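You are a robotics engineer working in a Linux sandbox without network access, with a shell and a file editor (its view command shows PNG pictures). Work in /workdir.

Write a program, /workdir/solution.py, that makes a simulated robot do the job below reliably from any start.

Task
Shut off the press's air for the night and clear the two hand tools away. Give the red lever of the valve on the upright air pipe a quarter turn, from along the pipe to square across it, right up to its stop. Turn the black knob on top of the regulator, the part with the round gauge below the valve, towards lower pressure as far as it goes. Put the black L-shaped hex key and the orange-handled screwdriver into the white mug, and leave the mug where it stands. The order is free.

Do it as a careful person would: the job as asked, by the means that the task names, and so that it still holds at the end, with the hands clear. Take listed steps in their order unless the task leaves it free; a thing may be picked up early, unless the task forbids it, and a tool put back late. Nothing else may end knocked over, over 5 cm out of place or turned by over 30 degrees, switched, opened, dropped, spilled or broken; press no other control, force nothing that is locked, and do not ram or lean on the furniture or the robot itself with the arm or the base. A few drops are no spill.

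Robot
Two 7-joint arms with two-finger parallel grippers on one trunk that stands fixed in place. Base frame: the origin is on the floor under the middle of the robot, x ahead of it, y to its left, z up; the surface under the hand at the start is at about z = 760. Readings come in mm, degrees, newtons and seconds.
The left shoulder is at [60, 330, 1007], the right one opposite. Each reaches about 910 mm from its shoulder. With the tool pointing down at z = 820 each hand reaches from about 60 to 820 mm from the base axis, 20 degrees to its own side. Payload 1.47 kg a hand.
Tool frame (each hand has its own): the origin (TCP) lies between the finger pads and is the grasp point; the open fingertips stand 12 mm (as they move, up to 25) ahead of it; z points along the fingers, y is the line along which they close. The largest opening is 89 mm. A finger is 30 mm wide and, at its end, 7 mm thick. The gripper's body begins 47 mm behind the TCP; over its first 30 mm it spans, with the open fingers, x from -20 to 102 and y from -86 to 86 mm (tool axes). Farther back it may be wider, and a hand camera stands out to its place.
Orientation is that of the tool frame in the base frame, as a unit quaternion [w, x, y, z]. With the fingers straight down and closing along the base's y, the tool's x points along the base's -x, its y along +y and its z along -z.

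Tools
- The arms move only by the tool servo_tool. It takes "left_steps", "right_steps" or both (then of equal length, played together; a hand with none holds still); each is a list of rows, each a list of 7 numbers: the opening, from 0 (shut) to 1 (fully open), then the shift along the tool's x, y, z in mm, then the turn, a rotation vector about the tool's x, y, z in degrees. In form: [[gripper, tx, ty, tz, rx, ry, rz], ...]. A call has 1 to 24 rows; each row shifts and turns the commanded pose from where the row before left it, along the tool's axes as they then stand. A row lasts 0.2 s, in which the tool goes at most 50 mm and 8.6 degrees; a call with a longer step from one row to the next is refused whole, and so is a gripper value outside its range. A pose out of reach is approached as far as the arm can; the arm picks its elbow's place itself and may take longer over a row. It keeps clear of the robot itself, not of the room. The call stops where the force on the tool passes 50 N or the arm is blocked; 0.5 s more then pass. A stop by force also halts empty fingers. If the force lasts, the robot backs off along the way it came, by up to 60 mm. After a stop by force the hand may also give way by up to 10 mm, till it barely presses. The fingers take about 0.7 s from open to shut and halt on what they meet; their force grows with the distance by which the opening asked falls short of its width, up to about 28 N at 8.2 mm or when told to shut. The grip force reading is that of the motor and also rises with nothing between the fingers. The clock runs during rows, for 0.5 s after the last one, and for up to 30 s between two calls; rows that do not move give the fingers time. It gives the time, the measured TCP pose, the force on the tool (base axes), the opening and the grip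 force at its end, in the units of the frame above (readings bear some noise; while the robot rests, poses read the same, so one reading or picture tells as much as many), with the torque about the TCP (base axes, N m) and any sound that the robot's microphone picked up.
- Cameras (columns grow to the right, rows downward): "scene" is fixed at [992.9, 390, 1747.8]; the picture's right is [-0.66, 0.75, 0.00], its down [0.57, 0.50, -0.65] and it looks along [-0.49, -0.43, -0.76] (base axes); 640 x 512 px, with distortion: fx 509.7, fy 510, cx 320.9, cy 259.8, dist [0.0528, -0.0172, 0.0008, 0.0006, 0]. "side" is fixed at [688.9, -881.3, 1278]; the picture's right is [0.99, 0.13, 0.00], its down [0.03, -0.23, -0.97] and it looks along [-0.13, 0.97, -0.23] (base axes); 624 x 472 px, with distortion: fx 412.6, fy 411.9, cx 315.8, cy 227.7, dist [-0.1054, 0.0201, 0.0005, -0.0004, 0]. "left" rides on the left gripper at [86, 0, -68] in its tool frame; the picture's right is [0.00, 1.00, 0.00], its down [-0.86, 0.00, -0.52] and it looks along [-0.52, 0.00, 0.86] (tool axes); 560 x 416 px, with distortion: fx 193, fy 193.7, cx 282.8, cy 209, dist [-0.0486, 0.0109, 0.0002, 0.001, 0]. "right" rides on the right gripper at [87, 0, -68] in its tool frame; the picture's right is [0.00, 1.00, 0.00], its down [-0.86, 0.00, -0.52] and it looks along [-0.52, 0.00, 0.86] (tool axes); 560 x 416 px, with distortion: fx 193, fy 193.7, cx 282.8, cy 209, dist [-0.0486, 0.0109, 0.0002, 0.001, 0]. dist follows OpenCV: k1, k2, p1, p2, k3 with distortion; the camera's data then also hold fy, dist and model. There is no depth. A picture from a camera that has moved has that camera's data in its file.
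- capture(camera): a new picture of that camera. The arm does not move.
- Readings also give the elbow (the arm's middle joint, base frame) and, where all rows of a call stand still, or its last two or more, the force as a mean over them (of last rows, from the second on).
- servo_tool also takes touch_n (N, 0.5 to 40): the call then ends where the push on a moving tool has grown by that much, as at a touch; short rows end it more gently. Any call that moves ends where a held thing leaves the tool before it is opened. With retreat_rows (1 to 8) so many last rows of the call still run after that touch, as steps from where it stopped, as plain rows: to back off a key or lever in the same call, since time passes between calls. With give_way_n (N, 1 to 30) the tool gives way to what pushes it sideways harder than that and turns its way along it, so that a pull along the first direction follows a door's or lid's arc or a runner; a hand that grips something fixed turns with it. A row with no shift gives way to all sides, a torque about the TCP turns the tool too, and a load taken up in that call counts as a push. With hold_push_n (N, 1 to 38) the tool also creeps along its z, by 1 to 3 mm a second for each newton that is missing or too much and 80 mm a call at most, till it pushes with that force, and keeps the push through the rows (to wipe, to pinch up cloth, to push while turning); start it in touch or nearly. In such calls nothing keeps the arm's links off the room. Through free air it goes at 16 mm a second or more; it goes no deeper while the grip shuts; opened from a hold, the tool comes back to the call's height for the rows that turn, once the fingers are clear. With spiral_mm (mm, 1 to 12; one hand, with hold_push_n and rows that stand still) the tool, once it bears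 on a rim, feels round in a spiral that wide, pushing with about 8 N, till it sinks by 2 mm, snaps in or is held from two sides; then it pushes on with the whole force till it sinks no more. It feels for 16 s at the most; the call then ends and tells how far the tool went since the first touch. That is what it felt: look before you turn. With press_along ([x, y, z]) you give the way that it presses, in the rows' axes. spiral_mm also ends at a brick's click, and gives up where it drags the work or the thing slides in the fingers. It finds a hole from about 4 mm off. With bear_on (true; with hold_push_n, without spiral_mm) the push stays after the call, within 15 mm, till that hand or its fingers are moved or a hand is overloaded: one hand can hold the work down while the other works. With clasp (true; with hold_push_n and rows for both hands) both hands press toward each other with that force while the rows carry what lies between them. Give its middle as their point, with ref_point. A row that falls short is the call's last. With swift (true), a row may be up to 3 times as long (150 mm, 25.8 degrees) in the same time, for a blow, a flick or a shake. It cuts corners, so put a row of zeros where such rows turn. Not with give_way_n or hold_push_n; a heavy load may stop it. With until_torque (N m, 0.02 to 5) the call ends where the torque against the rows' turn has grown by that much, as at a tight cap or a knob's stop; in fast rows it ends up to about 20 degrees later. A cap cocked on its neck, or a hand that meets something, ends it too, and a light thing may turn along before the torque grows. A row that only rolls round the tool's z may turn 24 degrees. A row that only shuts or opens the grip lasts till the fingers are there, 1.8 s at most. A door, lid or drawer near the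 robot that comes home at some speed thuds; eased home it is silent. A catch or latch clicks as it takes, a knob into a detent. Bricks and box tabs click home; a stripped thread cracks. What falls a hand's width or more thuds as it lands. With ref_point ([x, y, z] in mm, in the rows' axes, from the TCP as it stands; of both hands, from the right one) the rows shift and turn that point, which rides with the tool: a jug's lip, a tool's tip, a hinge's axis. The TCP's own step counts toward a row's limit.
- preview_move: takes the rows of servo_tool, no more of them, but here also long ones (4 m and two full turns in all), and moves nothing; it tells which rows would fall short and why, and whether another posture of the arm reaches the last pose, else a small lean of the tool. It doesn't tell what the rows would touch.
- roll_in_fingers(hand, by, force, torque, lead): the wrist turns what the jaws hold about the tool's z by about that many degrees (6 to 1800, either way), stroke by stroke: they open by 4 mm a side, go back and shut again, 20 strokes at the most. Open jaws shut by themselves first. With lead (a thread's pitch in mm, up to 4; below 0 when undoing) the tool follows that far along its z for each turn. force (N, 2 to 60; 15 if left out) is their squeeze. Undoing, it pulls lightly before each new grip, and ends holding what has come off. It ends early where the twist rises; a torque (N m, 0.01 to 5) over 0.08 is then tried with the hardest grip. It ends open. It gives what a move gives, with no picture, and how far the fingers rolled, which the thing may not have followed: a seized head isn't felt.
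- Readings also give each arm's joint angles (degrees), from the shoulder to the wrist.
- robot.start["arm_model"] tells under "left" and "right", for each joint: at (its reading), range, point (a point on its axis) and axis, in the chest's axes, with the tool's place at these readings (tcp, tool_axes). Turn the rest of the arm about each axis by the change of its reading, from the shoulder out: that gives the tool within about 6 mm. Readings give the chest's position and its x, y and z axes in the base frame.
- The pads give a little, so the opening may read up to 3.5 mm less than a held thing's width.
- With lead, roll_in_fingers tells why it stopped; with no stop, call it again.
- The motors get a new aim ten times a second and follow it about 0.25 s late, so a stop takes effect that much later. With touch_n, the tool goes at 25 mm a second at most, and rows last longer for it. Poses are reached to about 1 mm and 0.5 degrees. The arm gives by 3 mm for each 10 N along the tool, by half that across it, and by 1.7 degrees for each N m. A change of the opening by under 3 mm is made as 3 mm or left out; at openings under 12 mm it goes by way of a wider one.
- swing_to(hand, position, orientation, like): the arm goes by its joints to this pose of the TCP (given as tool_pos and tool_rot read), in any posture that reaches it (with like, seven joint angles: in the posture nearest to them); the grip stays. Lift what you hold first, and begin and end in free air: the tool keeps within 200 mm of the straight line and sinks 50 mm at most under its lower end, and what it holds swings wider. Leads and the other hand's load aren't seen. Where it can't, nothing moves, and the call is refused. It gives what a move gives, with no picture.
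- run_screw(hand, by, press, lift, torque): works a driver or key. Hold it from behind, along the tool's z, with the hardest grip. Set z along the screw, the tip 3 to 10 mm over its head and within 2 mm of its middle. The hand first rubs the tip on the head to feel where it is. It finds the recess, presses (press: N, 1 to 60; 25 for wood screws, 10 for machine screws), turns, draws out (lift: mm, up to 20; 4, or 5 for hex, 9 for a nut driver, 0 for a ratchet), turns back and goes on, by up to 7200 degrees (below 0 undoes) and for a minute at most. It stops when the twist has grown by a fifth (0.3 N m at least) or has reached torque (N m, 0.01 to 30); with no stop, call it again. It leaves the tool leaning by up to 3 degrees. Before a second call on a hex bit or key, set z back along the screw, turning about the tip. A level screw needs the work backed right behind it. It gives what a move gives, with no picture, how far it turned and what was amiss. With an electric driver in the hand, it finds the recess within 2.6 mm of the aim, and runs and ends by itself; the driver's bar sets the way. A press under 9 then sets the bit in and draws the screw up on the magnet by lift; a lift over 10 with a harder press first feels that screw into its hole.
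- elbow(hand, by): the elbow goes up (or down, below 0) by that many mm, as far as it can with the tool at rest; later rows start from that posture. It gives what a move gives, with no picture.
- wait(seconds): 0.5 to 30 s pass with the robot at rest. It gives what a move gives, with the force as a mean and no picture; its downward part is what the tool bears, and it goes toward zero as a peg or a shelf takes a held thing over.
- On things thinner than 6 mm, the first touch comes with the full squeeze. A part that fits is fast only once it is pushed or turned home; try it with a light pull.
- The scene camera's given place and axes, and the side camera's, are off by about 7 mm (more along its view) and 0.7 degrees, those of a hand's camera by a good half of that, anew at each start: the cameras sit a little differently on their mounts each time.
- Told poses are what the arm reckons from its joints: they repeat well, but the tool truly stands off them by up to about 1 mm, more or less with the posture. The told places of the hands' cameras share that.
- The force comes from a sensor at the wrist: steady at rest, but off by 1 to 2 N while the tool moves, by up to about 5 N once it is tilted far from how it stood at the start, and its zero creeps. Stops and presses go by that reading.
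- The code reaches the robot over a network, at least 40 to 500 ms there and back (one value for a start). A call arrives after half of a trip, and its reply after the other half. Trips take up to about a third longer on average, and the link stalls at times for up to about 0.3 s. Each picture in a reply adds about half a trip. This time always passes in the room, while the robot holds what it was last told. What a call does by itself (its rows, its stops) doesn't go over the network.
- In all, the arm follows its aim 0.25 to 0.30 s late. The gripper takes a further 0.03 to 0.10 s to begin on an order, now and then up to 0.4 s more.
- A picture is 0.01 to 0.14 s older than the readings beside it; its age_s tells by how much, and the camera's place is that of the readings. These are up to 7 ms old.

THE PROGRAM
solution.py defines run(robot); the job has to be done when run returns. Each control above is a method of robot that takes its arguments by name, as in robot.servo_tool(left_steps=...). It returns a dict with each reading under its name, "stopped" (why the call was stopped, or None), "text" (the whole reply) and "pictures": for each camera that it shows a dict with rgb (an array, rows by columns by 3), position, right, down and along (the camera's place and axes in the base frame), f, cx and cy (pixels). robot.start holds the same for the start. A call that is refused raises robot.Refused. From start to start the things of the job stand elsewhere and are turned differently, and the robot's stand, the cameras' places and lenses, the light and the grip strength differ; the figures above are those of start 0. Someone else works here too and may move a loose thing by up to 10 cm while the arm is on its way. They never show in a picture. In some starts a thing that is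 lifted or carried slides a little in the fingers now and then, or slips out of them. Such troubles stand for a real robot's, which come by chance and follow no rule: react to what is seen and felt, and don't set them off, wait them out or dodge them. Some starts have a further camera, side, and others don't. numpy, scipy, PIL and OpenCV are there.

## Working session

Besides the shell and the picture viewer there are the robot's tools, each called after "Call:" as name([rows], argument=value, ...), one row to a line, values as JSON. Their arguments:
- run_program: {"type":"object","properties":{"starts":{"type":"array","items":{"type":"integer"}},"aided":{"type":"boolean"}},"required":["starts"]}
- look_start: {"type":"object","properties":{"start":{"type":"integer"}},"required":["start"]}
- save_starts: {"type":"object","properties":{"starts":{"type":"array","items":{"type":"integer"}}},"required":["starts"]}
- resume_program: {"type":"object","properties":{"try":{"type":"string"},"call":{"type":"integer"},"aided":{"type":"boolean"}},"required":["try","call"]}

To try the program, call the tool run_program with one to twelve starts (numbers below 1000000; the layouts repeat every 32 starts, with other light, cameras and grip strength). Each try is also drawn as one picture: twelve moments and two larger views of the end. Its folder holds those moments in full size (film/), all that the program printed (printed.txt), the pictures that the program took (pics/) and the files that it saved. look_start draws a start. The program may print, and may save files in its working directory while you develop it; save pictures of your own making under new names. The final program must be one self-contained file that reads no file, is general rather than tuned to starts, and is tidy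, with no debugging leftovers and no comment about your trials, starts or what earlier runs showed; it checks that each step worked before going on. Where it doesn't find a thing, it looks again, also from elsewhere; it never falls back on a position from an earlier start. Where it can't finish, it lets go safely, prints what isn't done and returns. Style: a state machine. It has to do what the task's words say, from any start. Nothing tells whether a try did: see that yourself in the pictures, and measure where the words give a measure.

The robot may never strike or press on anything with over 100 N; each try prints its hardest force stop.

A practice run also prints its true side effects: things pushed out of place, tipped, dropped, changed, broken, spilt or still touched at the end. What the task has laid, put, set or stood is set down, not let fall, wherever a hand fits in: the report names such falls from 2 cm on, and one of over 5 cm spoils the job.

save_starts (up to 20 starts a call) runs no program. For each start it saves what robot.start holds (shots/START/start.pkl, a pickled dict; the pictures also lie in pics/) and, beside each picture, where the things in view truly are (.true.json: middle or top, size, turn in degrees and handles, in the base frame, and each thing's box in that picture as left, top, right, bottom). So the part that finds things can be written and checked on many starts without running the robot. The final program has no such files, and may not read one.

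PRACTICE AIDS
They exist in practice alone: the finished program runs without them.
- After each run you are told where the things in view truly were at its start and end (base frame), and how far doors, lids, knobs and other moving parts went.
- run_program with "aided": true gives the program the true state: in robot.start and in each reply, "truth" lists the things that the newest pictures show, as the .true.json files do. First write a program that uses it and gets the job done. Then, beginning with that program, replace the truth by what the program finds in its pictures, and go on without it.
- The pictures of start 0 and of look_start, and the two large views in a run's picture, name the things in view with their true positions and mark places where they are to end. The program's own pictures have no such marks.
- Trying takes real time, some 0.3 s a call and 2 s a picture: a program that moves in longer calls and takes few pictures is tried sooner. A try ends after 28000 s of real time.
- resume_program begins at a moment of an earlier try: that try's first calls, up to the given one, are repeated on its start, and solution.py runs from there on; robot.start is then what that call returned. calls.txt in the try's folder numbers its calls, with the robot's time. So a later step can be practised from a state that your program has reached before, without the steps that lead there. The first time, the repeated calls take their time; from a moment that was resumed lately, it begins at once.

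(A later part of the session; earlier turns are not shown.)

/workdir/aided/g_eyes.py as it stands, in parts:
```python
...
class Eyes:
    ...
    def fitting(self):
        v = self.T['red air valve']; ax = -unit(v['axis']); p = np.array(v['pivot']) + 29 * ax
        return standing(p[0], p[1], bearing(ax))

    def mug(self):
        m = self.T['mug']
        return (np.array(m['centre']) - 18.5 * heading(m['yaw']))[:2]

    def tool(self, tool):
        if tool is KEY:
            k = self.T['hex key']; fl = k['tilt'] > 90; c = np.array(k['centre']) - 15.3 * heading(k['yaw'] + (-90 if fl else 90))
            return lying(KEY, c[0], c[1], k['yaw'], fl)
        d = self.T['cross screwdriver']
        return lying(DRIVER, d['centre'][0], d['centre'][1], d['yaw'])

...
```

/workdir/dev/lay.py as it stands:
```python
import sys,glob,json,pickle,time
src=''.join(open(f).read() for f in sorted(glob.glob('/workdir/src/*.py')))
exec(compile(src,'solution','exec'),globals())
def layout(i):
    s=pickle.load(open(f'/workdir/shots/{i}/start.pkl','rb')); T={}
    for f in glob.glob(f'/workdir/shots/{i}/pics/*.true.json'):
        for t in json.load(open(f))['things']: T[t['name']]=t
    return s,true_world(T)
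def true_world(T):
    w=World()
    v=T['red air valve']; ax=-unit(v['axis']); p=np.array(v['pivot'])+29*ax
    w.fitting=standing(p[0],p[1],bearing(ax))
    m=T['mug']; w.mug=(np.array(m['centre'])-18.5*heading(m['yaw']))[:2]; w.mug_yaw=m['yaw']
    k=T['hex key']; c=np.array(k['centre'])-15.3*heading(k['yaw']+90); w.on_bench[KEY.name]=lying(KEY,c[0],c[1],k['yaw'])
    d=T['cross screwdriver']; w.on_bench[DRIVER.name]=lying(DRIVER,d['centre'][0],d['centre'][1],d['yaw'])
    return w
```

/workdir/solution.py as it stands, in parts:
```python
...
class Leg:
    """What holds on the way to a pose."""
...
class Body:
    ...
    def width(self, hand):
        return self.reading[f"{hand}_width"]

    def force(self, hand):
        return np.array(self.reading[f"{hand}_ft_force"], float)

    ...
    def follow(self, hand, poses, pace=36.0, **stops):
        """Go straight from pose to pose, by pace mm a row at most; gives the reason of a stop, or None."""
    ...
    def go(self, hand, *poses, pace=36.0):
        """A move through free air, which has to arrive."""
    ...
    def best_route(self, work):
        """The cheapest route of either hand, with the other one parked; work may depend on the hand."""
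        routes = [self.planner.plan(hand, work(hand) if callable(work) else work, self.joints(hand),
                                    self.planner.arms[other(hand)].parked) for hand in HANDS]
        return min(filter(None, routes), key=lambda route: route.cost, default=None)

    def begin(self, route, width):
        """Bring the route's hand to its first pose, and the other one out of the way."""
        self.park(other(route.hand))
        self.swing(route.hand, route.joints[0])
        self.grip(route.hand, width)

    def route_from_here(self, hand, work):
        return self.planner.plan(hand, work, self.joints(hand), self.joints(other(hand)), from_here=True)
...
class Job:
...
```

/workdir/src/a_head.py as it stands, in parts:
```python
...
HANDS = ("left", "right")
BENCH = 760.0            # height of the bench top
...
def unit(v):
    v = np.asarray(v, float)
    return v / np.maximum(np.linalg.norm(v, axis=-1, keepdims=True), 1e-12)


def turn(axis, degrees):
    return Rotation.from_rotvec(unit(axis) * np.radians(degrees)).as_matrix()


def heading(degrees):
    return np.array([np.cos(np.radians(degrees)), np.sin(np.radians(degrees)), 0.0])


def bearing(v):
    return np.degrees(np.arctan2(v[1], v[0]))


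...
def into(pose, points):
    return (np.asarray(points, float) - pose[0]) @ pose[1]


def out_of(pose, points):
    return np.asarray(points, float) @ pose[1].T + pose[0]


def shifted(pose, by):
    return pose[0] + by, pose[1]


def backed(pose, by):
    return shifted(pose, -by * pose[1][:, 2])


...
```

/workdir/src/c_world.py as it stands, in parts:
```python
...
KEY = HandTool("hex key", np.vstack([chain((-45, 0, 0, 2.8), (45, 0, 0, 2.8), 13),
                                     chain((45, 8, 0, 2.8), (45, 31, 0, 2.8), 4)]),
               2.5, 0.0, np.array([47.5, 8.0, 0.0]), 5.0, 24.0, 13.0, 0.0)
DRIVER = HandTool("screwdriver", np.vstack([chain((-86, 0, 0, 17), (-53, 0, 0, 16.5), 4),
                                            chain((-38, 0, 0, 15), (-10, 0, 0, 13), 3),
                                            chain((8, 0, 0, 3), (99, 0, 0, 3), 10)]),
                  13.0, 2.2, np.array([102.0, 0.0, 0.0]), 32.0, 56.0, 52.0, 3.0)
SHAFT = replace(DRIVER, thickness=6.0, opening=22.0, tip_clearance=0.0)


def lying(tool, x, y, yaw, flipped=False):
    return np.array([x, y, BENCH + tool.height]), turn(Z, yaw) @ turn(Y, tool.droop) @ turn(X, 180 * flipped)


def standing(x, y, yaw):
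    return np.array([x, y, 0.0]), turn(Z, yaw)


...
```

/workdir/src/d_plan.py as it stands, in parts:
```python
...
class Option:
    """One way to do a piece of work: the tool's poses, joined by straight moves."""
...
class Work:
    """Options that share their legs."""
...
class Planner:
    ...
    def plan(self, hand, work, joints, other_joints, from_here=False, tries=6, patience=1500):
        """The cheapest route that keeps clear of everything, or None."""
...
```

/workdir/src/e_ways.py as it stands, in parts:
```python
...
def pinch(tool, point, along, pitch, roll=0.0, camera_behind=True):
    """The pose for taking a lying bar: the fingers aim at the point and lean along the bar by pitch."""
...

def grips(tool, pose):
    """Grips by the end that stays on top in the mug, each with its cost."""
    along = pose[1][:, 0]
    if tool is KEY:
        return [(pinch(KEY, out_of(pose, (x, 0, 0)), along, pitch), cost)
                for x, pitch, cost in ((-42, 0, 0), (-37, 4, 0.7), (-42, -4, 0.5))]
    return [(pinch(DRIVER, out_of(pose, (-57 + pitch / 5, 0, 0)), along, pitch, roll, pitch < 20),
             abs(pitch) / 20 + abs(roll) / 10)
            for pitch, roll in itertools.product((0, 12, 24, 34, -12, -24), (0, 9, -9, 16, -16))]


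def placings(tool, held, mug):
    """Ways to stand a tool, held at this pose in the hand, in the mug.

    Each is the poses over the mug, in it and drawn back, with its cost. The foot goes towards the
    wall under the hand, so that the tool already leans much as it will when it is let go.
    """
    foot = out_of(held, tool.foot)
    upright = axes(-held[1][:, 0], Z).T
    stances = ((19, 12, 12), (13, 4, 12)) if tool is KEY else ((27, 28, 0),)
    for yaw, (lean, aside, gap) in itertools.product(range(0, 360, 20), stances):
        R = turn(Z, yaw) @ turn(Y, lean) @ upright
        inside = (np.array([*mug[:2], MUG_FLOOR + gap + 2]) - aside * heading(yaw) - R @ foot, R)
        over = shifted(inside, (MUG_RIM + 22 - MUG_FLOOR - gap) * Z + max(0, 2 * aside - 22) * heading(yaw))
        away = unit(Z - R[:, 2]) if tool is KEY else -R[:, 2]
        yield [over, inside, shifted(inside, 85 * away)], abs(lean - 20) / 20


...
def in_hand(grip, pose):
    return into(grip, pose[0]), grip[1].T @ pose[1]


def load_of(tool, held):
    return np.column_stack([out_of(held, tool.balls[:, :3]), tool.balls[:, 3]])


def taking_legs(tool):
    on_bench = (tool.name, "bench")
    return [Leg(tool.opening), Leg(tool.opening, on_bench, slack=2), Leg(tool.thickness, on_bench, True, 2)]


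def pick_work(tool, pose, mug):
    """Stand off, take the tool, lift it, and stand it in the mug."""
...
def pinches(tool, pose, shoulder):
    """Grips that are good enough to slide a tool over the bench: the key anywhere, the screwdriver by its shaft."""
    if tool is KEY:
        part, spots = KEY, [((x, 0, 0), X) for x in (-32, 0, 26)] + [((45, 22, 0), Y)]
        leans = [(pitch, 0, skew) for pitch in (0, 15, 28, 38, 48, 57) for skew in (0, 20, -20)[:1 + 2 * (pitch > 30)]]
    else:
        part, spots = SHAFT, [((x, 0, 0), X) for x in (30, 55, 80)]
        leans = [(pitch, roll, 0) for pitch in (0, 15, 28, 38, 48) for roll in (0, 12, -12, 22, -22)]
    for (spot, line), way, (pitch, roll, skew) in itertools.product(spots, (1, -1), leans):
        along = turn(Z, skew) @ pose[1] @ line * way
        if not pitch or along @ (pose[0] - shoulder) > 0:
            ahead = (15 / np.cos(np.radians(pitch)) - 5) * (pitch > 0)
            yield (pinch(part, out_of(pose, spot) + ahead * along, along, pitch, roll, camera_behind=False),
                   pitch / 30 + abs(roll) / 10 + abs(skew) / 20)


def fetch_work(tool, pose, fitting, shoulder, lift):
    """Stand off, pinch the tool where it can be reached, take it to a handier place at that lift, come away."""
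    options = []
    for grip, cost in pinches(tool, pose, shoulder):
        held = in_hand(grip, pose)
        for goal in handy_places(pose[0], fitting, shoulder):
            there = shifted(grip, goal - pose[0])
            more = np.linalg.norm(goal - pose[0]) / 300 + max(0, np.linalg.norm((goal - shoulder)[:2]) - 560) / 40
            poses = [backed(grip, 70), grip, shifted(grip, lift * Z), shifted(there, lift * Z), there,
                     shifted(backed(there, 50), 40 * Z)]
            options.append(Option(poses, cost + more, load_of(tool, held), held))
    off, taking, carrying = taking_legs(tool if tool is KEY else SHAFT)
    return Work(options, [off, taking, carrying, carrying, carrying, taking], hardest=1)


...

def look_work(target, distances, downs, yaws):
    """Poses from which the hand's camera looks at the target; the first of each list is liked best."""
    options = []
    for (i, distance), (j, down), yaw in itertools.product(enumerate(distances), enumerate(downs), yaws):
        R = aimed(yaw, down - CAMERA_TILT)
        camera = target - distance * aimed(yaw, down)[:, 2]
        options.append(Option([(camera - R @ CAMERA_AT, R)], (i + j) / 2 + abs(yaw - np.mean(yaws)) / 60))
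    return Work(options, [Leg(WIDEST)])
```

Call:
run_program(starts=[10,27,6], aided=true)

```text
start 10: the program ran to its end; ended at 176 s after 126 calls; force stops 0; side effects: none; picture: runs/015_start10/film.png
truly, at the start (base frame, mm): red air valve middle [757.0, 474.0, 1179.0], turned to 0.0 degrees (shut 90.0, open 0.0); pressure knob middle [845.0, 428.0, 971.0], turned to 200.0 degrees (shut 0.0, open 320.0); hex key middle [647.0, 149.0, 762.0], turned 115.0 degrees; mug middle [316.0, 147.0, 807.0], turned -103.0 degrees; cross screwdriver middle [470.0, 186.0, 775.0], turned -53.0 degrees
truly, at the end (base frame, mm): red air valve middle [757.0, 474.0, 1179.0], turned to 0.0 degrees (shut 90.0, open 0.0); pressure knob middle [845.0, 428.0, 971.0], turned to 200.0 degrees (shut 0.0, open 320.0); hex key middle [647.0, 149.0, 762.0], turned 115.0 degrees; mug middle [316.0, 147.0, 807.0], turned -103.0 degrees; cross screwdriver middle [448.0, 181.0, 775.0], turned -62.0 degrees
truly, parts that move: red air valve turns from 90 (shut) to 0 (open) degrees: 0 at the start, 0 to 0 on the way, 0 at the end; pressure knob turns from 0 (shut) to 320 (open) degrees: 200 at the start, 200 to 200 on the way, 200 at the end
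6] h [-1.9  0.1 20.7] tilt 0 [760.0, 791.0] w 32.8 27.7 Fz 0.0 
    h4 c [-57.3   0.7   8.6] h [-2.2  0.2 20.4] tilt 0 [764.0, 795.0] w 32.8 27.7 Fz -1.0 
    h20 c [-57.2   0.8   8.3] h [-2.2  0.4 21.2] tilt 0 [780.0, 811.0] w 32.8 28.3 Fz -1.0 
    h40 c [-57.5   1.    7.9] h [-2.5  0.6 20.8] tilt 0 [800.0, 831.0] w 32.8 27.6 Fz -0.9 
    h40 c [-57.5   0.5   8.8] h [-2.4 -0.1 20.7] tilt 0 [799.0, 831.0] w 32.8 27.9 Fz -1.1 
    h80 c [-57.7   0.1   8.4] h [-2.7 -0.2 21.3] tilt 0 [839.0, 870.0] w 32.8 27.5 Fz -1.4 
    h120 c [-57.7   0.5   8.8] h [-2.5 -0.  20.6] tilt 0 [880.0, 911.0] w 32.8 27.3 Fz -0.8 
    h120 c [-57.5   0.4   8.5] h [-2.4 -0.1 20.4] tilt 0 [879.0, 911.0] w 32.8 27.7 Fz -0.9 
    h120 c [-57.5   0.4   8.5] h [-2.4 -0.1 20.4] tilt 0 [879.0, 911.0] w 32.8 27.4 Fz -0.9 
    h60 c [-58.4   0.    9.1] h [-2.3 -0.  21. ] tilt 2 [818.0, 850.0] w 32.5 26.1 Fz -0.9 
    h3 c [-57.7  -0.4   9.2] h [-2.9 -0.2 20.8] tilt 2 [761.0, 793.0] w 32.5 26.2 Fz -0.7 
RESULT True 3
.........................................................................................................................................................................................................................................................................................................................................................................................................................................................................................................................................................................................................................................................................................................................................................................................................................................................................................................................................................................................................................................................................................................................................................................................................................................................................................................................................................................................................................................................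...................................................................................................

start 27: the program ran to its end; ended at 142 s after 123 calls; force stops 0; side effects: none; picture: runs/015_start27/film.png
truly, at the start (base frame, mm): red air valve middle [821.0, 0.0, 1179.0], turned to 0.0 degrees (shut 90.0, open 0.0); pressure knob middle [850.0, -95.0, 971.0], turned to 200.0 degrees (shut 0.0, open 320.0); hex key middle [413.0, -81.0, 762.0], turned -19.0 degrees; mug middle [396.0, 100.0, 807.0], turned 24.0 degrees; cross screwdriver middle [330.0, -255.0, 775.0], turned 54.0 degrees
truly, at the end (base frame, mm): red air valve middle [821.0, 0.0, 1179.0], turned to 0.0 degrees (shut 90.0, open 0.0); pressure knob middle [850.0, -95.0, 971.0], turned to 200.0 degrees (shut 0.0, open 320.0); hex key middle [413.0, -81.0, 762.0], turned -19.0 degrees; mug middle [396.0, 100.0, 807.0], turned 24.0 degrees; cross screwdriver middle [331.0, -258.0, 775.0], turned 54.0 degrees
truly, parts that move: red air valve turns from 90 (shut) to 0 (open) degrees: 0 at the start, 0 to 0 on the way, 0 at the end; pressure knob turns from 0 (shut) to 320 (open) degrees: 200 at the start, 200 to 200 on the way, 200 at the end
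-0.3 12.7] tilt 22 [754.0, 796.0] w 33.6 27.6 Fz 0.1 
    h4 c [-57.3  -0.3  12.2] h [-0.1 -0.6 12.5] tilt 22 [758.0, 800.0] w 33.6 27.8 Fz -0.7 
    h20 c [-56.6   0.5  12.5] h [-0.  -0.6 12.8] tilt 22 [774.0, 816.0] w 33.6 28.0 Fz -0.8 
    h40 c [-56.7  -0.5  11.9] h [-0.3 -0.2 13.2] tilt 22 [793.0, 835.0] w 33.6 28.0 Fz -1.0 
    h40 c [-57.   -0.3  12.6] h [ 0.2 -0.6 12.9] tilt 22 [793.0, 835.0] w 33.6 27.8 Fz -0.9 
    h80 c [-57.    0.   12.3] h [ 0.2 -0.3 12.6] tilt 22 [834.0, 876.0] w 33.6 27.8 Fz -0.9 
    h120 c [-56.9  -0.4  12.4] h [-0.5 -0.1 12.7] tilt 22 [874.0, 916.0] w 33.6 27.8 Fz -0.8 
    h120 c [-56.9  -0.4  12.2] h [-0.5 -0.1 12.5] tilt 22 [874.0, 916.0] w 33.6 27.9 Fz -1.0 
    h120 c [-57.   -0.4  12.3] h [-0.6 -0.1 12.6] tilt 22 [874.0, 916.0] w 33.6 27.6 Fz -0.9 
    h60 c [-56.6  -0.1  11.9] h [-0.2  0.2 12.3] tilt 22 [815.0, 857.0] w 33.6 28.2 Fz -0.4 
    h3 c [-56.7   0.2  12. ] h [-0.3  0.5 13.3] tilt 22 [758.0, 800.0] w 33.6 27.2 Fz -0.4 
RESULT True 3
.........................................................................................................................................................................................................................................................................................................................................................................................................................................................................................................................................................................................................................................................................................................................................................................................................................................................................................................................................................................................................................................................................................................................................................................................................................................................................................................................................................................................................................................................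...................................................................................................

start 6: the program ran to its end; ended at 187 s after 129 calls; force stops 0; side effects: none; picture: runs/015_start6/film.png
truly, at the start (base frame, mm): red air valve middle [871.0, -100.0, 1179.0], turned to 0.0 degrees (shut 90.0, open 0.0); pressure knob middle [900.0, -195.0, 971.0], turned to 200.0 degrees (shut 0.0, open 320.0); hex key middle [683.0, -63.0, 762.0], turned 157.0 degrees; mug middle [422.0, -22.0, 807.0], turned 100.0 degrees; cross screwdriver middle [607.0, -231.0, 775.0], turned -149.0 degrees
truly, at the end (base frame, mm): red air valve middle [871.0, -100.0, 1179.0], turned to 0.0 degrees (shut 90.0, open 0.0); pressure knob middle [900.0, -195.0, 971.0], turned to 200.0 degrees (shut 0.0, open 320.0); hex key middle [683.0, -63.0, 762.0], turned 157.0 degrees; mug middle [422.0, -22.0, 807.0], turned 100.0 degrees; cross screwdriver middle [615.0, -234.0, 775.0], turned -149.0 degrees; white spring guide middle [1089.0, -206.0, 768.0], turned -89.0 degrees
truly, parts that move: red air valve turns from 90 (shut) to 0 (open) degrees: 0 at the start, 0 to 0 on the way, 0 at the end; pressure knob turns from 0 (shut) to 320 (open) degrees: 200 at the start, 200 to 200 on the way, 200 at the end
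5] h [-0.6  0.2 13.7] tilt 0 [760.0, 791.0] w 33.1 27.9 Fz 0.0 
    h4 c [-56.2   0.2  13.5] h [-0.1 -0.1 13.7] tilt 0 [764.0, 795.0] w 33.1 27.5 Fz -1.0 
    h20 c [-56.5  -0.   13.1] h [-0.4 -0.3 14.2] tilt 0 [779.0, 810.0] w 33.1 27.2 Fz -1.1 
    h40 c [-56.9  -0.3  13.5] h [ 0.1 -0.  13.7] tilt 0 [800.0, 831.0] w 33.1 27.2 Fz -1.0 
    h40 c [-56.5   0.1  13.7] h [-0.4 -0.2 13.9] tilt 0 [800.0, 831.0] w 33.1 27.7 Fz -1.0 
    h80 c [-56.9   0.1  12.9] h [ 0.   0.3 14.1] tilt 0 [840.0, 871.0] w 33.1 27.6 Fz -0.9 
    h120 c [-56.2   0.1  13.8] h [-0.2 -0.2 13.9] tilt 0 [880.0, 911.0] w 33.1 27.5 Fz -1.1 
    h120 c [-56.6   0.3  13.9] h [-0.6  0.1 14.1] tilt 0 [880.0, 911.0] w 33.1 27.8 Fz -0.9 
    h120 c [-56.6   0.3  13.9] h [-0.6  0.1 14.1] tilt 0 [880.0, 911.0] w 33.1 27.7 Fz -1.0 
    h60 c [-56.7  -0.   13.2] h [-0.6 -0.3 14.6] tilt 1 [820.0, 852.0] w 33.1 28.0 Fz -0.8 
    h3 c [-56.7  -0.   13.5] h [ 0.2  0.2 13.8] tilt 0 [762.0, 794.0] w 33.1 27.5 Fz -0.9 
RESULT True 3
.........................................................................................................................................................................................................................................................................................................................................................................................................................................................................................................................................................................................................................................................................................................................................................................................................................................................................................................................................................................................................................................................................................................................................................................................................................................................................................................................................................................................................................................................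...................................................................................................
```

```bash
cd /workdir && for s in 10 27 6; do echo "=== $s"; grep RESULT runs/015_start$s/printed.txt | tr '\n' ';' | sed 's/RESULT//g'; echo; done; grep -v '^\.\.' runs/015_start10/printed.txt | cut -c1-150 | head -70
```

```text
=== 10
 False 40; True 3; True 3; True 3; True 3; True 3; True 3; True 3;
=== 27
 True 3; True 3; True 3; True 3; True 3; True 3; False 120; True 3;
=== 6
 True 3; True 3; True 3; True 3; True 3; True 3; True 3; True 3;
TRIAL
    shut c [-57.6   0.2  18.9] h [-1.2  0.1 18.9] tilt 0 [760.0, 791.0] w 32.8 28.2 Fz 0.2 
    h4 c [-57.4   0.5  18.7] h [-1.   0.4 18.7] tilt 0 [763.0, 795.0] w 32.8 28.5 Fz -0.9 
    h20 c [-57.5   0.3  18.9] h [-1.1  0.2 18.9] tilt 0 [780.0, 811.0] w 32.8 28.0 Fz -0.8 
    h40 c [-54.2   4.6  59. ] h [ 2.8  8.5 57.9] tilt 1 [760.0, 791.0] w 0.0 20.2 Fz 0.1 nd): the held thing left the tool; 
RESULT False 40
TRIAL
    shut c [-57.2  -0.2  18.2] h [-0.6  0.  19.2] tilt 2 [760.0, 791.0] w 32.5 27.5 Fz 0.2 
    h4 c [-56.8  -1.   18.9] h [-0.7 -0.2 18.8] tilt 2 [763.0, 795.0] w 32.5 28.0 Fz -0.9 
    h20 c [-56.7  -0.3  19. ] h [-0.1 -0.4 19. ] tilt 2 [779.0, 811.0] w 32.5 28.1 Fz -0.7 
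    h40 c [-57.1  -0.   18.6] h [-0.5 -0.1 18.8] tilt 2 [799.0, 831.0] w 32.5 28.2 Fz -0.7 
    h40 c [-57.2  -0.1  18.6] h [-0.6 -0.1 18.6] tilt 2 [799.0, 831.0] w 32.5 28.0 Fz -0.8 
    h80 c [-56.7  -0.6  18.2] h [-0.1 -0.3 19.1] tilt 2 [840.0, 872.0] w 32.5 27.9 Fz -0.9 
    h120 c [-57.1  -0.7  21.1] h [-0.2  0.3 19.8] tilt 4 [874.0, 914.0] w 32.0 28.2 Fz -0.7 
    h120 c [-57.1  -0.6  20.9] h [-1.  -0.1 19.7] tilt 4 [874.0, 914.0] w 32.0 28.0 Fz -0.9 
    h120 c [-57.1  -0.6  20.9] h [-1.  -0.1 19.7] tilt 4 [874.0, 914.0] w 32.0 28.2 Fz -0.9 
    h60 c [-57.2  -0.5  20.9] h [ 0.3 -0.2 19.7] tilt 4 [813.0, 853.0] w 32.0 28.2 Fz -0.7 
    h3 c [-56.8  -0.4  20.6] h [-0.7  0.1 19.4] tilt 4 [756.0, 795.0] w 32.0 28.1 Fz -0.8 
RESULT True 3
TRIAL
    shut c [-57.4   0.6  18.5] h [-0.8 -0.4 18.9] tilt 0 [760.0, 791.0] w 32.8 27.9 Fz 0.3 
    h4 c [-57.4   0.1  17.5] h [ 0.  -0.  18.8] tilt 0 [764.0, 795.0] w 32.8 28.3 Fz -1.0 
    h20 c [-56.6   0.7  18.2] h [-0.5  0.4 18.5] tilt 0 [780.0, 811.0] w 32.8 27.9 Fz -1.3 
    h40 c [-57.3  -0.3  17.9] h [-0.4  0.3 19.1] tilt 0 [800.0, 831.0] w 32.8 27.5 Fz -0.8 
    h40 c [-57.6   0.5  18.3] h [-1.  -0.5 18.8] tilt 0 [800.0, 831.0] w 32.8 28.1 Fz -0.9 
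    h80 c [-57.   -0.2  17.9] h [-1.   0.1 19. ] tilt 0 [840.0, 871.0] w 32.8 28.1 Fz -0.8 
    h120 c [-57.    0.1  17.7] h [-0.4 -0.6 19.1] tilt 0 [880.0, 911.0] w 32.8 28.0 Fz -0.9 
    h120 c [-56.8   0.   17.5] h [-0.7  0.1 18.7] tilt 0 [880.0, 911.0] w 32.8 28.1 Fz -0.9 
    h120 c [-56.8   0.   17.5] h [-0.7  0.1 18.7] tilt 0 [880.0, 911.0] w 32.8 27.9 Fz -0.9 
    h60 c [-57.    0.4  18.4] h [-0.4 -0.5 18.8] tilt 0 [820.0, 851.0] w 32.8 27.8 Fz -0.7 
    h3 c [-57.   -0.1  18.1] h [-0.1  0.2 18.1] tilt 0 [762.0, 794.0] w 32.8 28.0 Fz -0.7 
RESULT True 3
TRIAL
    shut c [-57.4   0.4  18.5] h [-0.8 -0.5 18.9] tilt 1 [760.0, 791.0] w 33.2 27.8 Fz 0.0 
    h4 c [-57.5   0.6  18.2] h [-0.9 -0.3 18.6] tilt 1 [763.0, 795.0] w 33.2 27.9 Fz -1.0 
    h20 c [-57.    0.9  17.6] h [-0.4  0.2 19.1] tilt 1 [780.0, 812.0] w 33.2 27.9 Fz -0.9 
    h40 c [-57.    0.3  17.4] h [-0.9  0.4 18.6] tilt 1 [800.0, 831.0] w 33.2 27.8 Fz -1.0 
    h40 c [-57.1   0.6  18. ] h [-1.   0.4 18.3] tilt 1 [799.0, 831.0] w 33.2 28.3 Fz -1.0 
    h80 c [-57.    0.4  17.5] h [-1.   0.5 18.8] tilt 1 [840.0, 871.0] w 33.2 27.9 Fz -1.0 
    h120 c [-57.2   0.1  18.5] h [-1.1  0.  18.7] tilt 1 [880.0, 911.0] w 33.2 28.2 Fz -1.2 
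    h120 c [-56.9   0.2  18.3] h [-0.8  0.  18.5] tilt 1 [879.0, 911.0] w 33.2 27.9 Fz -0.8 
    h120 c [-56.9   0.2  18.3] h [-0.8  0.  18.5] tilt 1 [879.0, 911.0] w 33.2 27.7 Fz -0.9 
    h60 c [-57.2   0.6  17.9] h [-0.6 -0.1 19.3] tilt 1 [819.0, 851.0] w 33.2 28.1 Fz -0.7 
    h3 c [-56.8   0.2  18.3] h [-0.7 -0.  18.5] tilt 1 [762.0, 794.0] w 33.2 27.9 Fz -0.8 
RESULT True 3
TRIAL
    shut c [-57.3   1.2  17.9] h [-0.7  0.2 18.4] tilt 0 [760.0, 791.0] w 33.2 27.4 Fz -0.1 
    h4 c [-57.    0.4  18.1] h [-0.9  0.3 18.3] tilt 0 [763.0, 795.0] w 33.2 27.8 Fz -1.1 
    h20 c [-57.    0.6  18.2] h [-0.4 -0.4 18.7] tilt 0 [780.0, 811.0] w 33.2 27.3 Fz -1.3 
    h40 c [-57.9   0.4  18.2] h [-1.4 -0.7 18.6] tilt 0 [799.0, 831.0] w 33.2 27.8 Fz -1.3 
    h40 c [-58.    0.5  18.2] h [-1.4 -0.6 18.7] tilt 0 [800.0, 831.0] w 33.2 27.9 Fz -1.2 
    h80 c [-57.4   0.5  17.5] h [-0.8 -0.3 18.9] tilt 0 [840.0, 872.0] w 33.2 28.1 Fz -1.1 
    h120 c [-57.3   0.4  17.4] h [-0.7 -0.3 18.8] tilt 0 [880.0, 911.0] w 33.2 27.7 Fz -0.9 
    h120 c [-57.5   0.4  18.2] h [-0.9 -0.6 18.6] tilt 0 [879.0, 911.0] w 33.2 27.4 Fz -1.0 
    h120 c [-57.5   0.4  18.3] h [-0.9 -0.6 18.7] tilt 0 [879.0, 911.0] w 32.8 27.5 Fz -1.1 
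    h60 c [-58.    0.4  18. ] h [-1.5 -0.5 18.5] tilt 0 [819.0, 851.0] w 32.8 27.6 Fz -1.3 
    h3 c [-57.4   0.6  18. ] h [-0.8 -0.4 18.4] tilt 0 [762.0, 794.0] w 32.8 27.4 Fz -1.0 
RESULT True 3
TRIAL
    shut c [-58.9   0.3   8.6] h [-2.7 -0.1 20.7] tilt 0 [760.0, 791.0] w 32.8 27.6 Fz 0.1 
    h4 c [-58.3   1.    8.3] h [-3.   0.1 20.4] tilt 0 [764.0, 795.0] w 32.8 27.8 Fz -0.9 
    h20 c [-58.7   0.6   8.3] h [-3.4 -0.3 20.3] tilt 0 [780.0, 812.0] w 32.8 27.8 Fz -1.0 
    h40 c [-58.5  -0.7   8.3] h [-2.9  0.  20.9] tilt 0 [800.0, 831.0] w 32.8 27.7 Fz -1.1 
    h40 c [-58.5  -0.6   8.1] h [-2.9  0.1 20.7] tilt 0 [800.0, 831.0] w 32.8 27.8 Fz -1.0 
    h80 c [-58.3  -0.3   8.4] h [-2.8  0.4 21.1] tilt 0 [840.0, 872.0] w 32.8 27.9 Fz -0.9 
    h120 c [-58.   -0.2   8. ] h [-3.4 -0.  20.8] tilt 0 [880.0, 911.0] w 32.8 27.3 Fz -0.7 
    h120 c [-58.2  -0.3   8.1] h [-2.7  0.4 20.8] tilt 0 [880.0, 911.0] w 32.8 27.6 Fz -1.0 
    h120 c [-58.2  -0.3   8.1] h [-3.5 -0.1 20.8] tilt 0 [880.0, 911.0] w 32.8 27.8 Fz -0.9 
    h60 c [-58.8   0.3   8.3] h [-2.6 -0.1 20.4] tilt 0 [819.0, 851.0] w 32.8 27.0 Fz -1.2 
    h3 c [-58.6   0.    9.2] h [-3.7 -0.  20.9] tilt 2 [761.0, 794.0] w 32.0 26.3 Fz -0.7 
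```

```bash
cd /workdir && export OMP_NUM_THREADS=1 && python - <<'E'
s=open('src/c_world.py').read()
s=s.replace('''SHAFT = replace(DRIVER, thickness=6.0, opening=22.0, tip_clearance=0.0)
''','''SHAFT = replace(DRIVER, thickness=6.0, opening=22.0, tip_clearance=0.0)
RAISED_KEY = replace(KEY, opening=20.0, tip_clearance=4.0)
KEY_BEND, KEY_PROP = 45.0, -8.0      # along the key: its short arm, and where it is laid on the screwdriver's shaft
''')
s=s.replace('''def standing(x, y, yaw):''','''def tilted(key, degrees):
    """The key with its long arm raised about the short one."""
    bend, R = out_of(key, KEY_BEND * X), turn(np.cross(Z, key[1][:, 0]), degrees) @ key[1]
    return bend - KEY_BEND * R[:, 0], R


def slope(key):
    return np.degrees(np.arcsin(-key[1][2, 0]))


def standing(x, y, yaw):''')
open('src/c_world.py','w').write(s)

s=open('src/e_ways.py').read()
old=s[s.index('def grips(tool, pose):'):s.index('def placings')]
new='''def grips(tool, pose):
    """Grips by the end that stays on top in the mug, each with its cost."""
    along = pose[1][:, 0]
    if tool is KEY:
        return [(pinch(KEY, out_of(pose, (-42, 0, 0)), along, 0), 0)]
    if tool is RAISED_KEY:
        return [(pinch(tool, out_of(pose, (-38 + pitch / 8, 0, 0)), along, pitch, roll, behind),
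                 abs(pitch) / 30 + abs(roll) / 15)
                for (pitch, behind), roll in itertools.product(
                    ((0, True), (12, True), (-12, True), (24, False), (34, False)), (0, 12, -12))]
    return [(pinch(DRIVER, out_of(pose, (-57 + pitch / 5, 0, 0)), along, pitch, roll, pitch < 20),
             abs(pitch) / 20 + abs(roll) / 10)
            for pitch, roll in itertools.product((0, 12, 24, 34, -12, -24), (0, 9, -9, 16, -16))]


'''
s=s.replace(old,new)
s=s.replace("stances = ((19, 12, 12), (13, 4, 12)) if tool is KEY else ((27, 28, 0),)","stances = ((27, 28, 0),) if tool is DRIVER else ((19, 12, 12), (13, 4, 12))")
s=s.replace("away = unit(Z - R[:, 2]) if tool is KEY else -R[:, 2]","away = -R[:, 2] if tool is DRIVER else unit(Z - R[:, 2])")
s=s.replace('''    on_bench = (tool.name, "bench")
''','''    on_bench = (tool.name, "bench") + (DRIVER.name,) * (tool is RAISED_KEY)
''')
s=s.replace("for x in (-32, 0, 26)]","for x in (-32, -5, 21)]")
old=s[s.index('def fetch_work'):s.index('def look_work')]
new='''def fetch_work(tool, world, shoulder, lift):
    """Stand off, pinch the tool where it can be reached, take it to a handier place at that lift, come away."""
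    pose, options = world.on_bench[tool.name], []
    places = list(handy_places(tool, world, shoulder))
    for grip, cost in pinches(tool, pose, shoulder):
        held = in_hand(grip, pose)
        for shift, more in places:
            there = shifted(grip, shift)
            poses = [backed(grip, 70), grip, shifted(grip, lift * Z), shifted(there, lift * Z), there,
                     shifted(backed(there, 50), 40 * Z)]
            options.append(Option(poses, cost + more, load_of(tool, held), held))
    off, taking, carrying = taking_legs(tool if tool is KEY else SHAFT)
    return Work(options, [off, taking, carrying, carrying, carrying, taking], hardest=1)


def handy_places(tool, world, shoulder):
    """Shifts that bring a tool well inside the free part of the bench, each with its cost."""
    point = out_of(world.on_bench[tool.name], 20 * X)
    for distance, yaw in itertools.product((110, 180, 260), range(0, 360, 24)):
        place = point + distance * heading(yaw)
        x, y, _ = into(world.fitting, place)
        reach = np.linalg.norm((place - shoulder)[:2])
        if -480 < x < -90 and -280 < y < 30 and reach < max(590, np.linalg.norm((point - shoulder)[:2]) - 30):
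            crowding = max(0, 220 - np.linalg.norm(place[:2] - world.mug))
            yield distance * heading(yaw), distance / 300 + max(0, reach - 520) / 40 + crowding / 30


def leanings(driver, flipped):
    """Poses of the key with its short arm on the bench and its long arm across the screwdriver's shaft."""
    for x, across in itertools.product((52, 76), (90, -90, 75, -75, 105, -105)):
        crossing, yaw = out_of(driver, x * X) + 5.5 * Z, bearing(driver[1][:, 0]) + across
        rise = np.arcsin((crossing[2] - BENCH - KEY.height) / (KEY_BEND - KEY_PROP))
        middle = crossing + ((KEY_BEND - KEY_PROP) * np.cos(rise) - KEY_BEND) * heading(yaw)
        yield tilted(lying(KEY, *middle[:2], yaw, flipped), np.degrees(rise))


def prop_work(pose, leaning, lift):
    """Stand off, pinch the key, bring it before the shaft, raise its long arm, lay that on the shaft, come away."""
    options = []
    along = unit(leaning[1][:, 0] * (1, 1, 0))
    before = shifted(tilted(leaning, -slope(leaning)), (58 * along if lift < 20 else 0) + lift * Z)
    raised = shifted(tilted(leaning, 6), lift * Z)
    for behind in (True, False):
        grip = pinch(KEY, out_of(pose, 21 * X), pose[1][:, 0], 0, camera_behind=behind)
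        hand = in_hand(pose, grip)
        keys = [shifted(pose, lift * Z), before, shifted(raised, 58 * along * (lift < 20)), raised,
                shifted(tilted(leaning, 1), Z)]
        poses = [(out_of(key, hand[0]), key[1] @ hand[1]) for key in keys]
        options.append(Option([backed(grip, 70), grip, *poses, backed(poses[-1], 70)],
                              np.linalg.norm(pose[0] - leaning[0]) / 300, load_of(KEY, in_hand(grip, pose)), leaning))
    off, taking, carrying = taking_legs(KEY)
    laying = replace(carrying, touches=carrying.touches + (DRIVER.name,))
    return Work(options, [off, taking, carrying, carrying, carrying, laying, laying,
                          replace(laying, width=KEY.release, loaded=False)], hardest=1)


'''
s=s.replace(old,new)
open('src/e_ways.py','w').write(s)
E
cat > dev/p1.py <<'E'
from lay import *
ids=[int(a) for a in sys.argv[2:]] or range(32)
jit=int(sys.argv[1])
def best(P,work):
    rs=[P.plan(h,work(h) if callable(work) else work,P.arms[h].parked,P.arms[h].parked) for h in HANDS]
    return min(filter(None,rs),key=lambda r:r.cost,default=None)
def fetch(P,w,tool):
    for lift in (1,45):
        r=best(P,lambda h: fetch_work(tool,w,P.arms[h].shoulder,lift))
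        if r:
            g=r.option.poses; pose=w.on_bench[tool.name]; w.on_bench[tool.name]=shifted(pose,g[4][0]-g[1][0])
            return f' fetch{lift} {tool.name[:3]} {r.hand[0]} {pose[0][:2].round()}->{w.on_bench[tool.name][0][:2].round()}'
    return ''
def prop(P,w):
    pose=w.on_bench[KEY.name]
    for lift in (1,24):
        rs=[best(P,prop_work(pose,l,lift)) for l in leanings(w.on_bench[DRIVER.name],pose[1][2,2]<0)]
        for r in sorted(filter(None,rs),key=lambda r:r.cost):
            w.on_bench[KEY.name]=r.option.detail
            r2=best(P,pick_work(RAISED_KEY,r.option.detail,w.mug))
            if r2: return f' prop{lift} {r.hand[0]} n{sum(map(bool,rs))} {r.cost:.1f} pick {r2.hand[0]} {r2.cost:.1f}'
            w.on_bench[KEY.name]=pose
    return ''
def pinchable(P,w):
    pose=w.on_bench[KEY.name]
    gs=[pinch(KEY,out_of(pose,21*X),pose[1][:,0],0,camera_behind=b) for b in (True,False)]
    return best(P,Work([Option([backed(g,70),g]) for g in gs],taking_legs(KEY)[:2],1))
for i in ids:
    s,w=layout(i); P=Planner(s,w); line=f'{i:2d}'; w.lever=90; t=time.time()
    for k in range(5):
        if not pinchable(P,w):
            f=fetch(P,w,KEY) or fetch(P,w,DRIVER)
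        else:
            f=prop(P,w)
            if f: line+=f; break
            f=fetch(P,w,DRIVER if k%3<2 else KEY) or fetch(P,w,KEY)
        line+=f or ' STUCK'
        if not f: break
    else: line+=' FAILED'
    w.on_bench.pop(KEY.name)
    for k in range(3):
        r=best(P,pick_work(DRIVER,w.on_bench[DRIVER.name],w.mug))
        if r: line+=f' | scr {r.hand[0]} {r.cost:.1f}'; break
        line+=fetch(P,w,DRIVER) or ' STUCK'
    print(line,f'{time.time()-t:.0f}s',flush=True)
E
cd dev && (python p1.py 0 $(seq 0 15) > /tmp/a.txt & python p1.py 0 $(seq 16 31) > /tmp/b.txt; wait; cat /tmp/a.txt /tmp/b.txt)
```

```text
 0 prop24 l n1 7.4 pick r 4.0 | scr r 2.9 5s
 1 fetch1 scr r [ 676. -200.]->[ 568. -177.] prop1 r n3 4.1 pick r 3.9 | scr r 3.2 7s
 2 fetch1 hex l [793.  77.]->[703. 233.] prop1 l n6 3.9 pick l 5.1 | scr l 3.6 8s
 3 fetch1 scr r [ 436. -329.]->[ 610. -136.] fetch1 scr r [ 610. -136.]->[ 521. -200.] prop1 r n6 5.6 pick r 4.2 | scr r 3.1 21s
 4 prop1 r n6 2.2 pick r 5.3 | scr l 3.5 7s
 5 prop1 r n6 2.6 pick r 5.6 | scr r 2.8 5s
 6 prop1 r n4 3.5 pick r 3.9 | scr r 3.0 6s
 7 prop1 l n6 3.9 pick r 3.8 | scr l 3.5 4s
 8 prop1 l n6 3.2 pick r 3.6 | scr l 3.5 6s
 9 prop1 r n5 2.2 pick l 4.1 | scr r 3.1 5s
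10 prop1 l n6 2.7 pick l 3.4 | scr l 4.8 6s
11 fetch1 scr l [806.  12.]->[596. 165.] prop1 l n1 6.4 pick l 4.0 | scr l 3.0 7s
12 fetch1 hex l [750.  51.]->[540. 204.] prop1 l n6 2.9 pick r 3.6 | scr l 3.6 9s
13 prop1 l n6 4.6 pick l 3.8 | scr l 2.4 6s
14 prop1 r n6 4.1 pick l 3.8 | scr r 3.0 4s
15 fetch1 hex l [766.  58.]->[512. 112.] prop1 l n6 2.5 pick l 3.2 | scr l 3.5 7s
16 fetch1 scr l [496. 209.]->[530. 104.] fetch1 scr l [530. 104.]->[475.   9.] prop1 r n2 4.4 pick r 3.9 | scr r 3.2 11s
17 fetch1 hex l [891. 148.]->[715. 110.] prop24 l n9 2.6 pick l 4.1 | scr l 3.5 5s
18 fetch1 hex r [ 776. -180.]->[ 521. -126.] prop1 r n3 2.3 pick r 2.9 | scr l 2.9 8s
19 prop1 l n5 3.7 pick l 4.7 | scr r 3.9 7s
20 fetch1 scr l [471. -99.]->[505.   6.] fetch1 scr l [505.   6.]->[579.  87.] prop1 l n1 4.9 pick l 4.3 | scr l 3.9 22s
21 fetch1 hex r [778.  21.]->[ 568. -132.] prop1 l n1 5.0 pick r 3.2 | scr r 2.6 6s
22 prop1 r n6 4.9 pick r 5.9 | scr r 3.8 8s
23 prop1 l n6 3.7 pick r 4.6 fetch1 scr r [748. -88.]->[ 572. -125.] | scr r 3.0 7s
24 prop1 l n2 3.4 pick l 5.6 | scr l 3.8 2s
25 fetch1 scr r [ 816. -189.]->[ 562. -243.] prop1 r n1 2.9 pick r 3.7 | scr r 3.4 5s
26 fetch1 scr l [799.   7.]->[589. 160.] prop1 l n6 3.7 pick l 4.0 | scr l 3.6 6s
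27 prop1 r n4 3.2 pick r 3.2 | scr l 3.7 5s
28 fetch1 hex l [794.  77.]->[583. 229.] prop24 l n1 3.2 pick l 5.1 | scr r 2.9 8s
29 prop1 l n6 2.1 pick r 4.4 | scr r 3.0 7s
30 fetch1 hex l [788.  47.]->[534. 101.] prop1 l n6 2.5 pick l 3.3 | scr l 2.8 6s
31 prop1 r n6 1.9 pick r 4.8 | scr r 3.9 3s
```

```bash
cd /workdir && python - <<'E'
s=open('aided/g_eyes.py').read()
a=s.index("            k = self.T['hex key']; fl"); b=s.index("        d = self.T['cross screwdriver']")
s=s[:a]+"""            k = self.T['hex key']; off = np.array(k['centre']) - k['handles'][0]; side = heading(k['yaw'] + 90)
            fl = off @ side < 0; c = np.array(k['centre']) - 15.3 * side * (-1 if fl else 1)
            sl = np.degrees(np.arcsin(np.clip((k['foot_top_z'][1] - k['foot_top_z'][0] - 5) / 95, 0, 1)))
            if sl < 6: return lying(KEY, c[0], c[1], k['yaw'], fl)
            c = c - 45 * (1 - np.cos(np.radians(sl))) * heading(k['yaw'])
            return tilted(lying(KEY, c[0], c[1], k['yaw'], fl), sl)
"""+s[b:]
open('aided/g_eyes.py','w').write(s)
E
cat > exp/x3.py <<'E'

def run(robot):
    job = Job(robot); w, b = job.world, job.body; e = job.eyes
    w.fitting = e.fitting(); w.mug = e.mug()
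    for tool in (KEY, DRIVER): w.on_bench[tool.name] = e.tool(tool)
    def upd():
        for t in b.reading.get('truth', []): e.T[t['name']] = t
    def state(hand, tag):
        upd(); t = e.T['hex key']; P = b.pose(hand)
        print('   ', tag, 't', b.reading['time_s'], 'z', P[0][2], 'h', into(P, t['handles'][0]).round(1), 'tilt', t['tilt'], t['foot_top_z'], 'w', b.width(hand), b.reading[hand + '_finger_force'], 'F', b.force(hand), (b.reading['stopped'] or '')[25:70])
    first = True
    for pitch, push, n in TRIALS:
        upd(); pose = w.on_bench[KEY.name] = e.tool(KEY)
        ahead = (15 / np.cos(np.radians(pitch)) - 5) * (pitch > 0)
        opts = []
        for way in (1, -1):
          for behind in ((True, False) if not pitch else (False,)):
            g = pinch(KEY, out_of(pose, (21 * (not pitch) + way * ahead, 0, 0)), way * pose[1][:, 0], pitch, camera_behind=behind)
            opts.append(Option([backed(g, 60), g, shifted(g, 30 * Z)]))
        work = Work(opts, taking_legs(KEY)[:2] + [Leg(5, ('bench', KEY.name))], 1)
        route = None if first else b.route_from_here(hand, work)
        if route is None:
            route = b.best_route(work)
            if route is None: print('unreachable'); continue
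            hand = route.hand; b.begin(route, 24); first = False
        g = route.option.poses[1]
        print('TRIAL', pitch, push, n)
        b.grip(hand, 24); b.go(hand, backed(g, 60), backed(g, 12))
        b.follow(hand, [g, shifted(g, -4 * Z)], 3, touch_n=4); state(hand, 'touch'); z0 = b.pose(hand)[0][2]
        b.reading = robot.servo_tool(**{hand + '_steps': [[24 / 89] + [0] * 6] * n + [[0] * 7] * 6}, hold_push_n=push, press_along=(-Z @ g[1]).tolist())
        b.asked[hand] = 0; b.aim[hand] = b.pose(hand); state(hand, 'shut')
        b.reading = robot.servo_tool(**{hand + '_steps': [[0] * 7] * 2}); state(hand, 'rest')
        ok = True
        for h in (12, 25, 2):
            st = b.follow(hand, [shifted(g, h * Z)], 10); state(hand, f'h{h}')
            if st or b.width(hand) < 2: ok = False; break
        print('RESULT', pitch, push, n, ok, h)
        b.grip(hand, 24); b.go(hand, backed(g, 60))
    print('.' * 1500)

TRIALS = [(0, 4, 5)] * 3 + [(0, 7, 5)] * 3 + [(0, 10, 5)] * 3 + [(28, 7, 5)] * 2 + [(48, 7, 5)] * 2
E
cat src/[a-f]*.py aided/*.py exp/x3.py > solution.py
```

```text
(no output)
```

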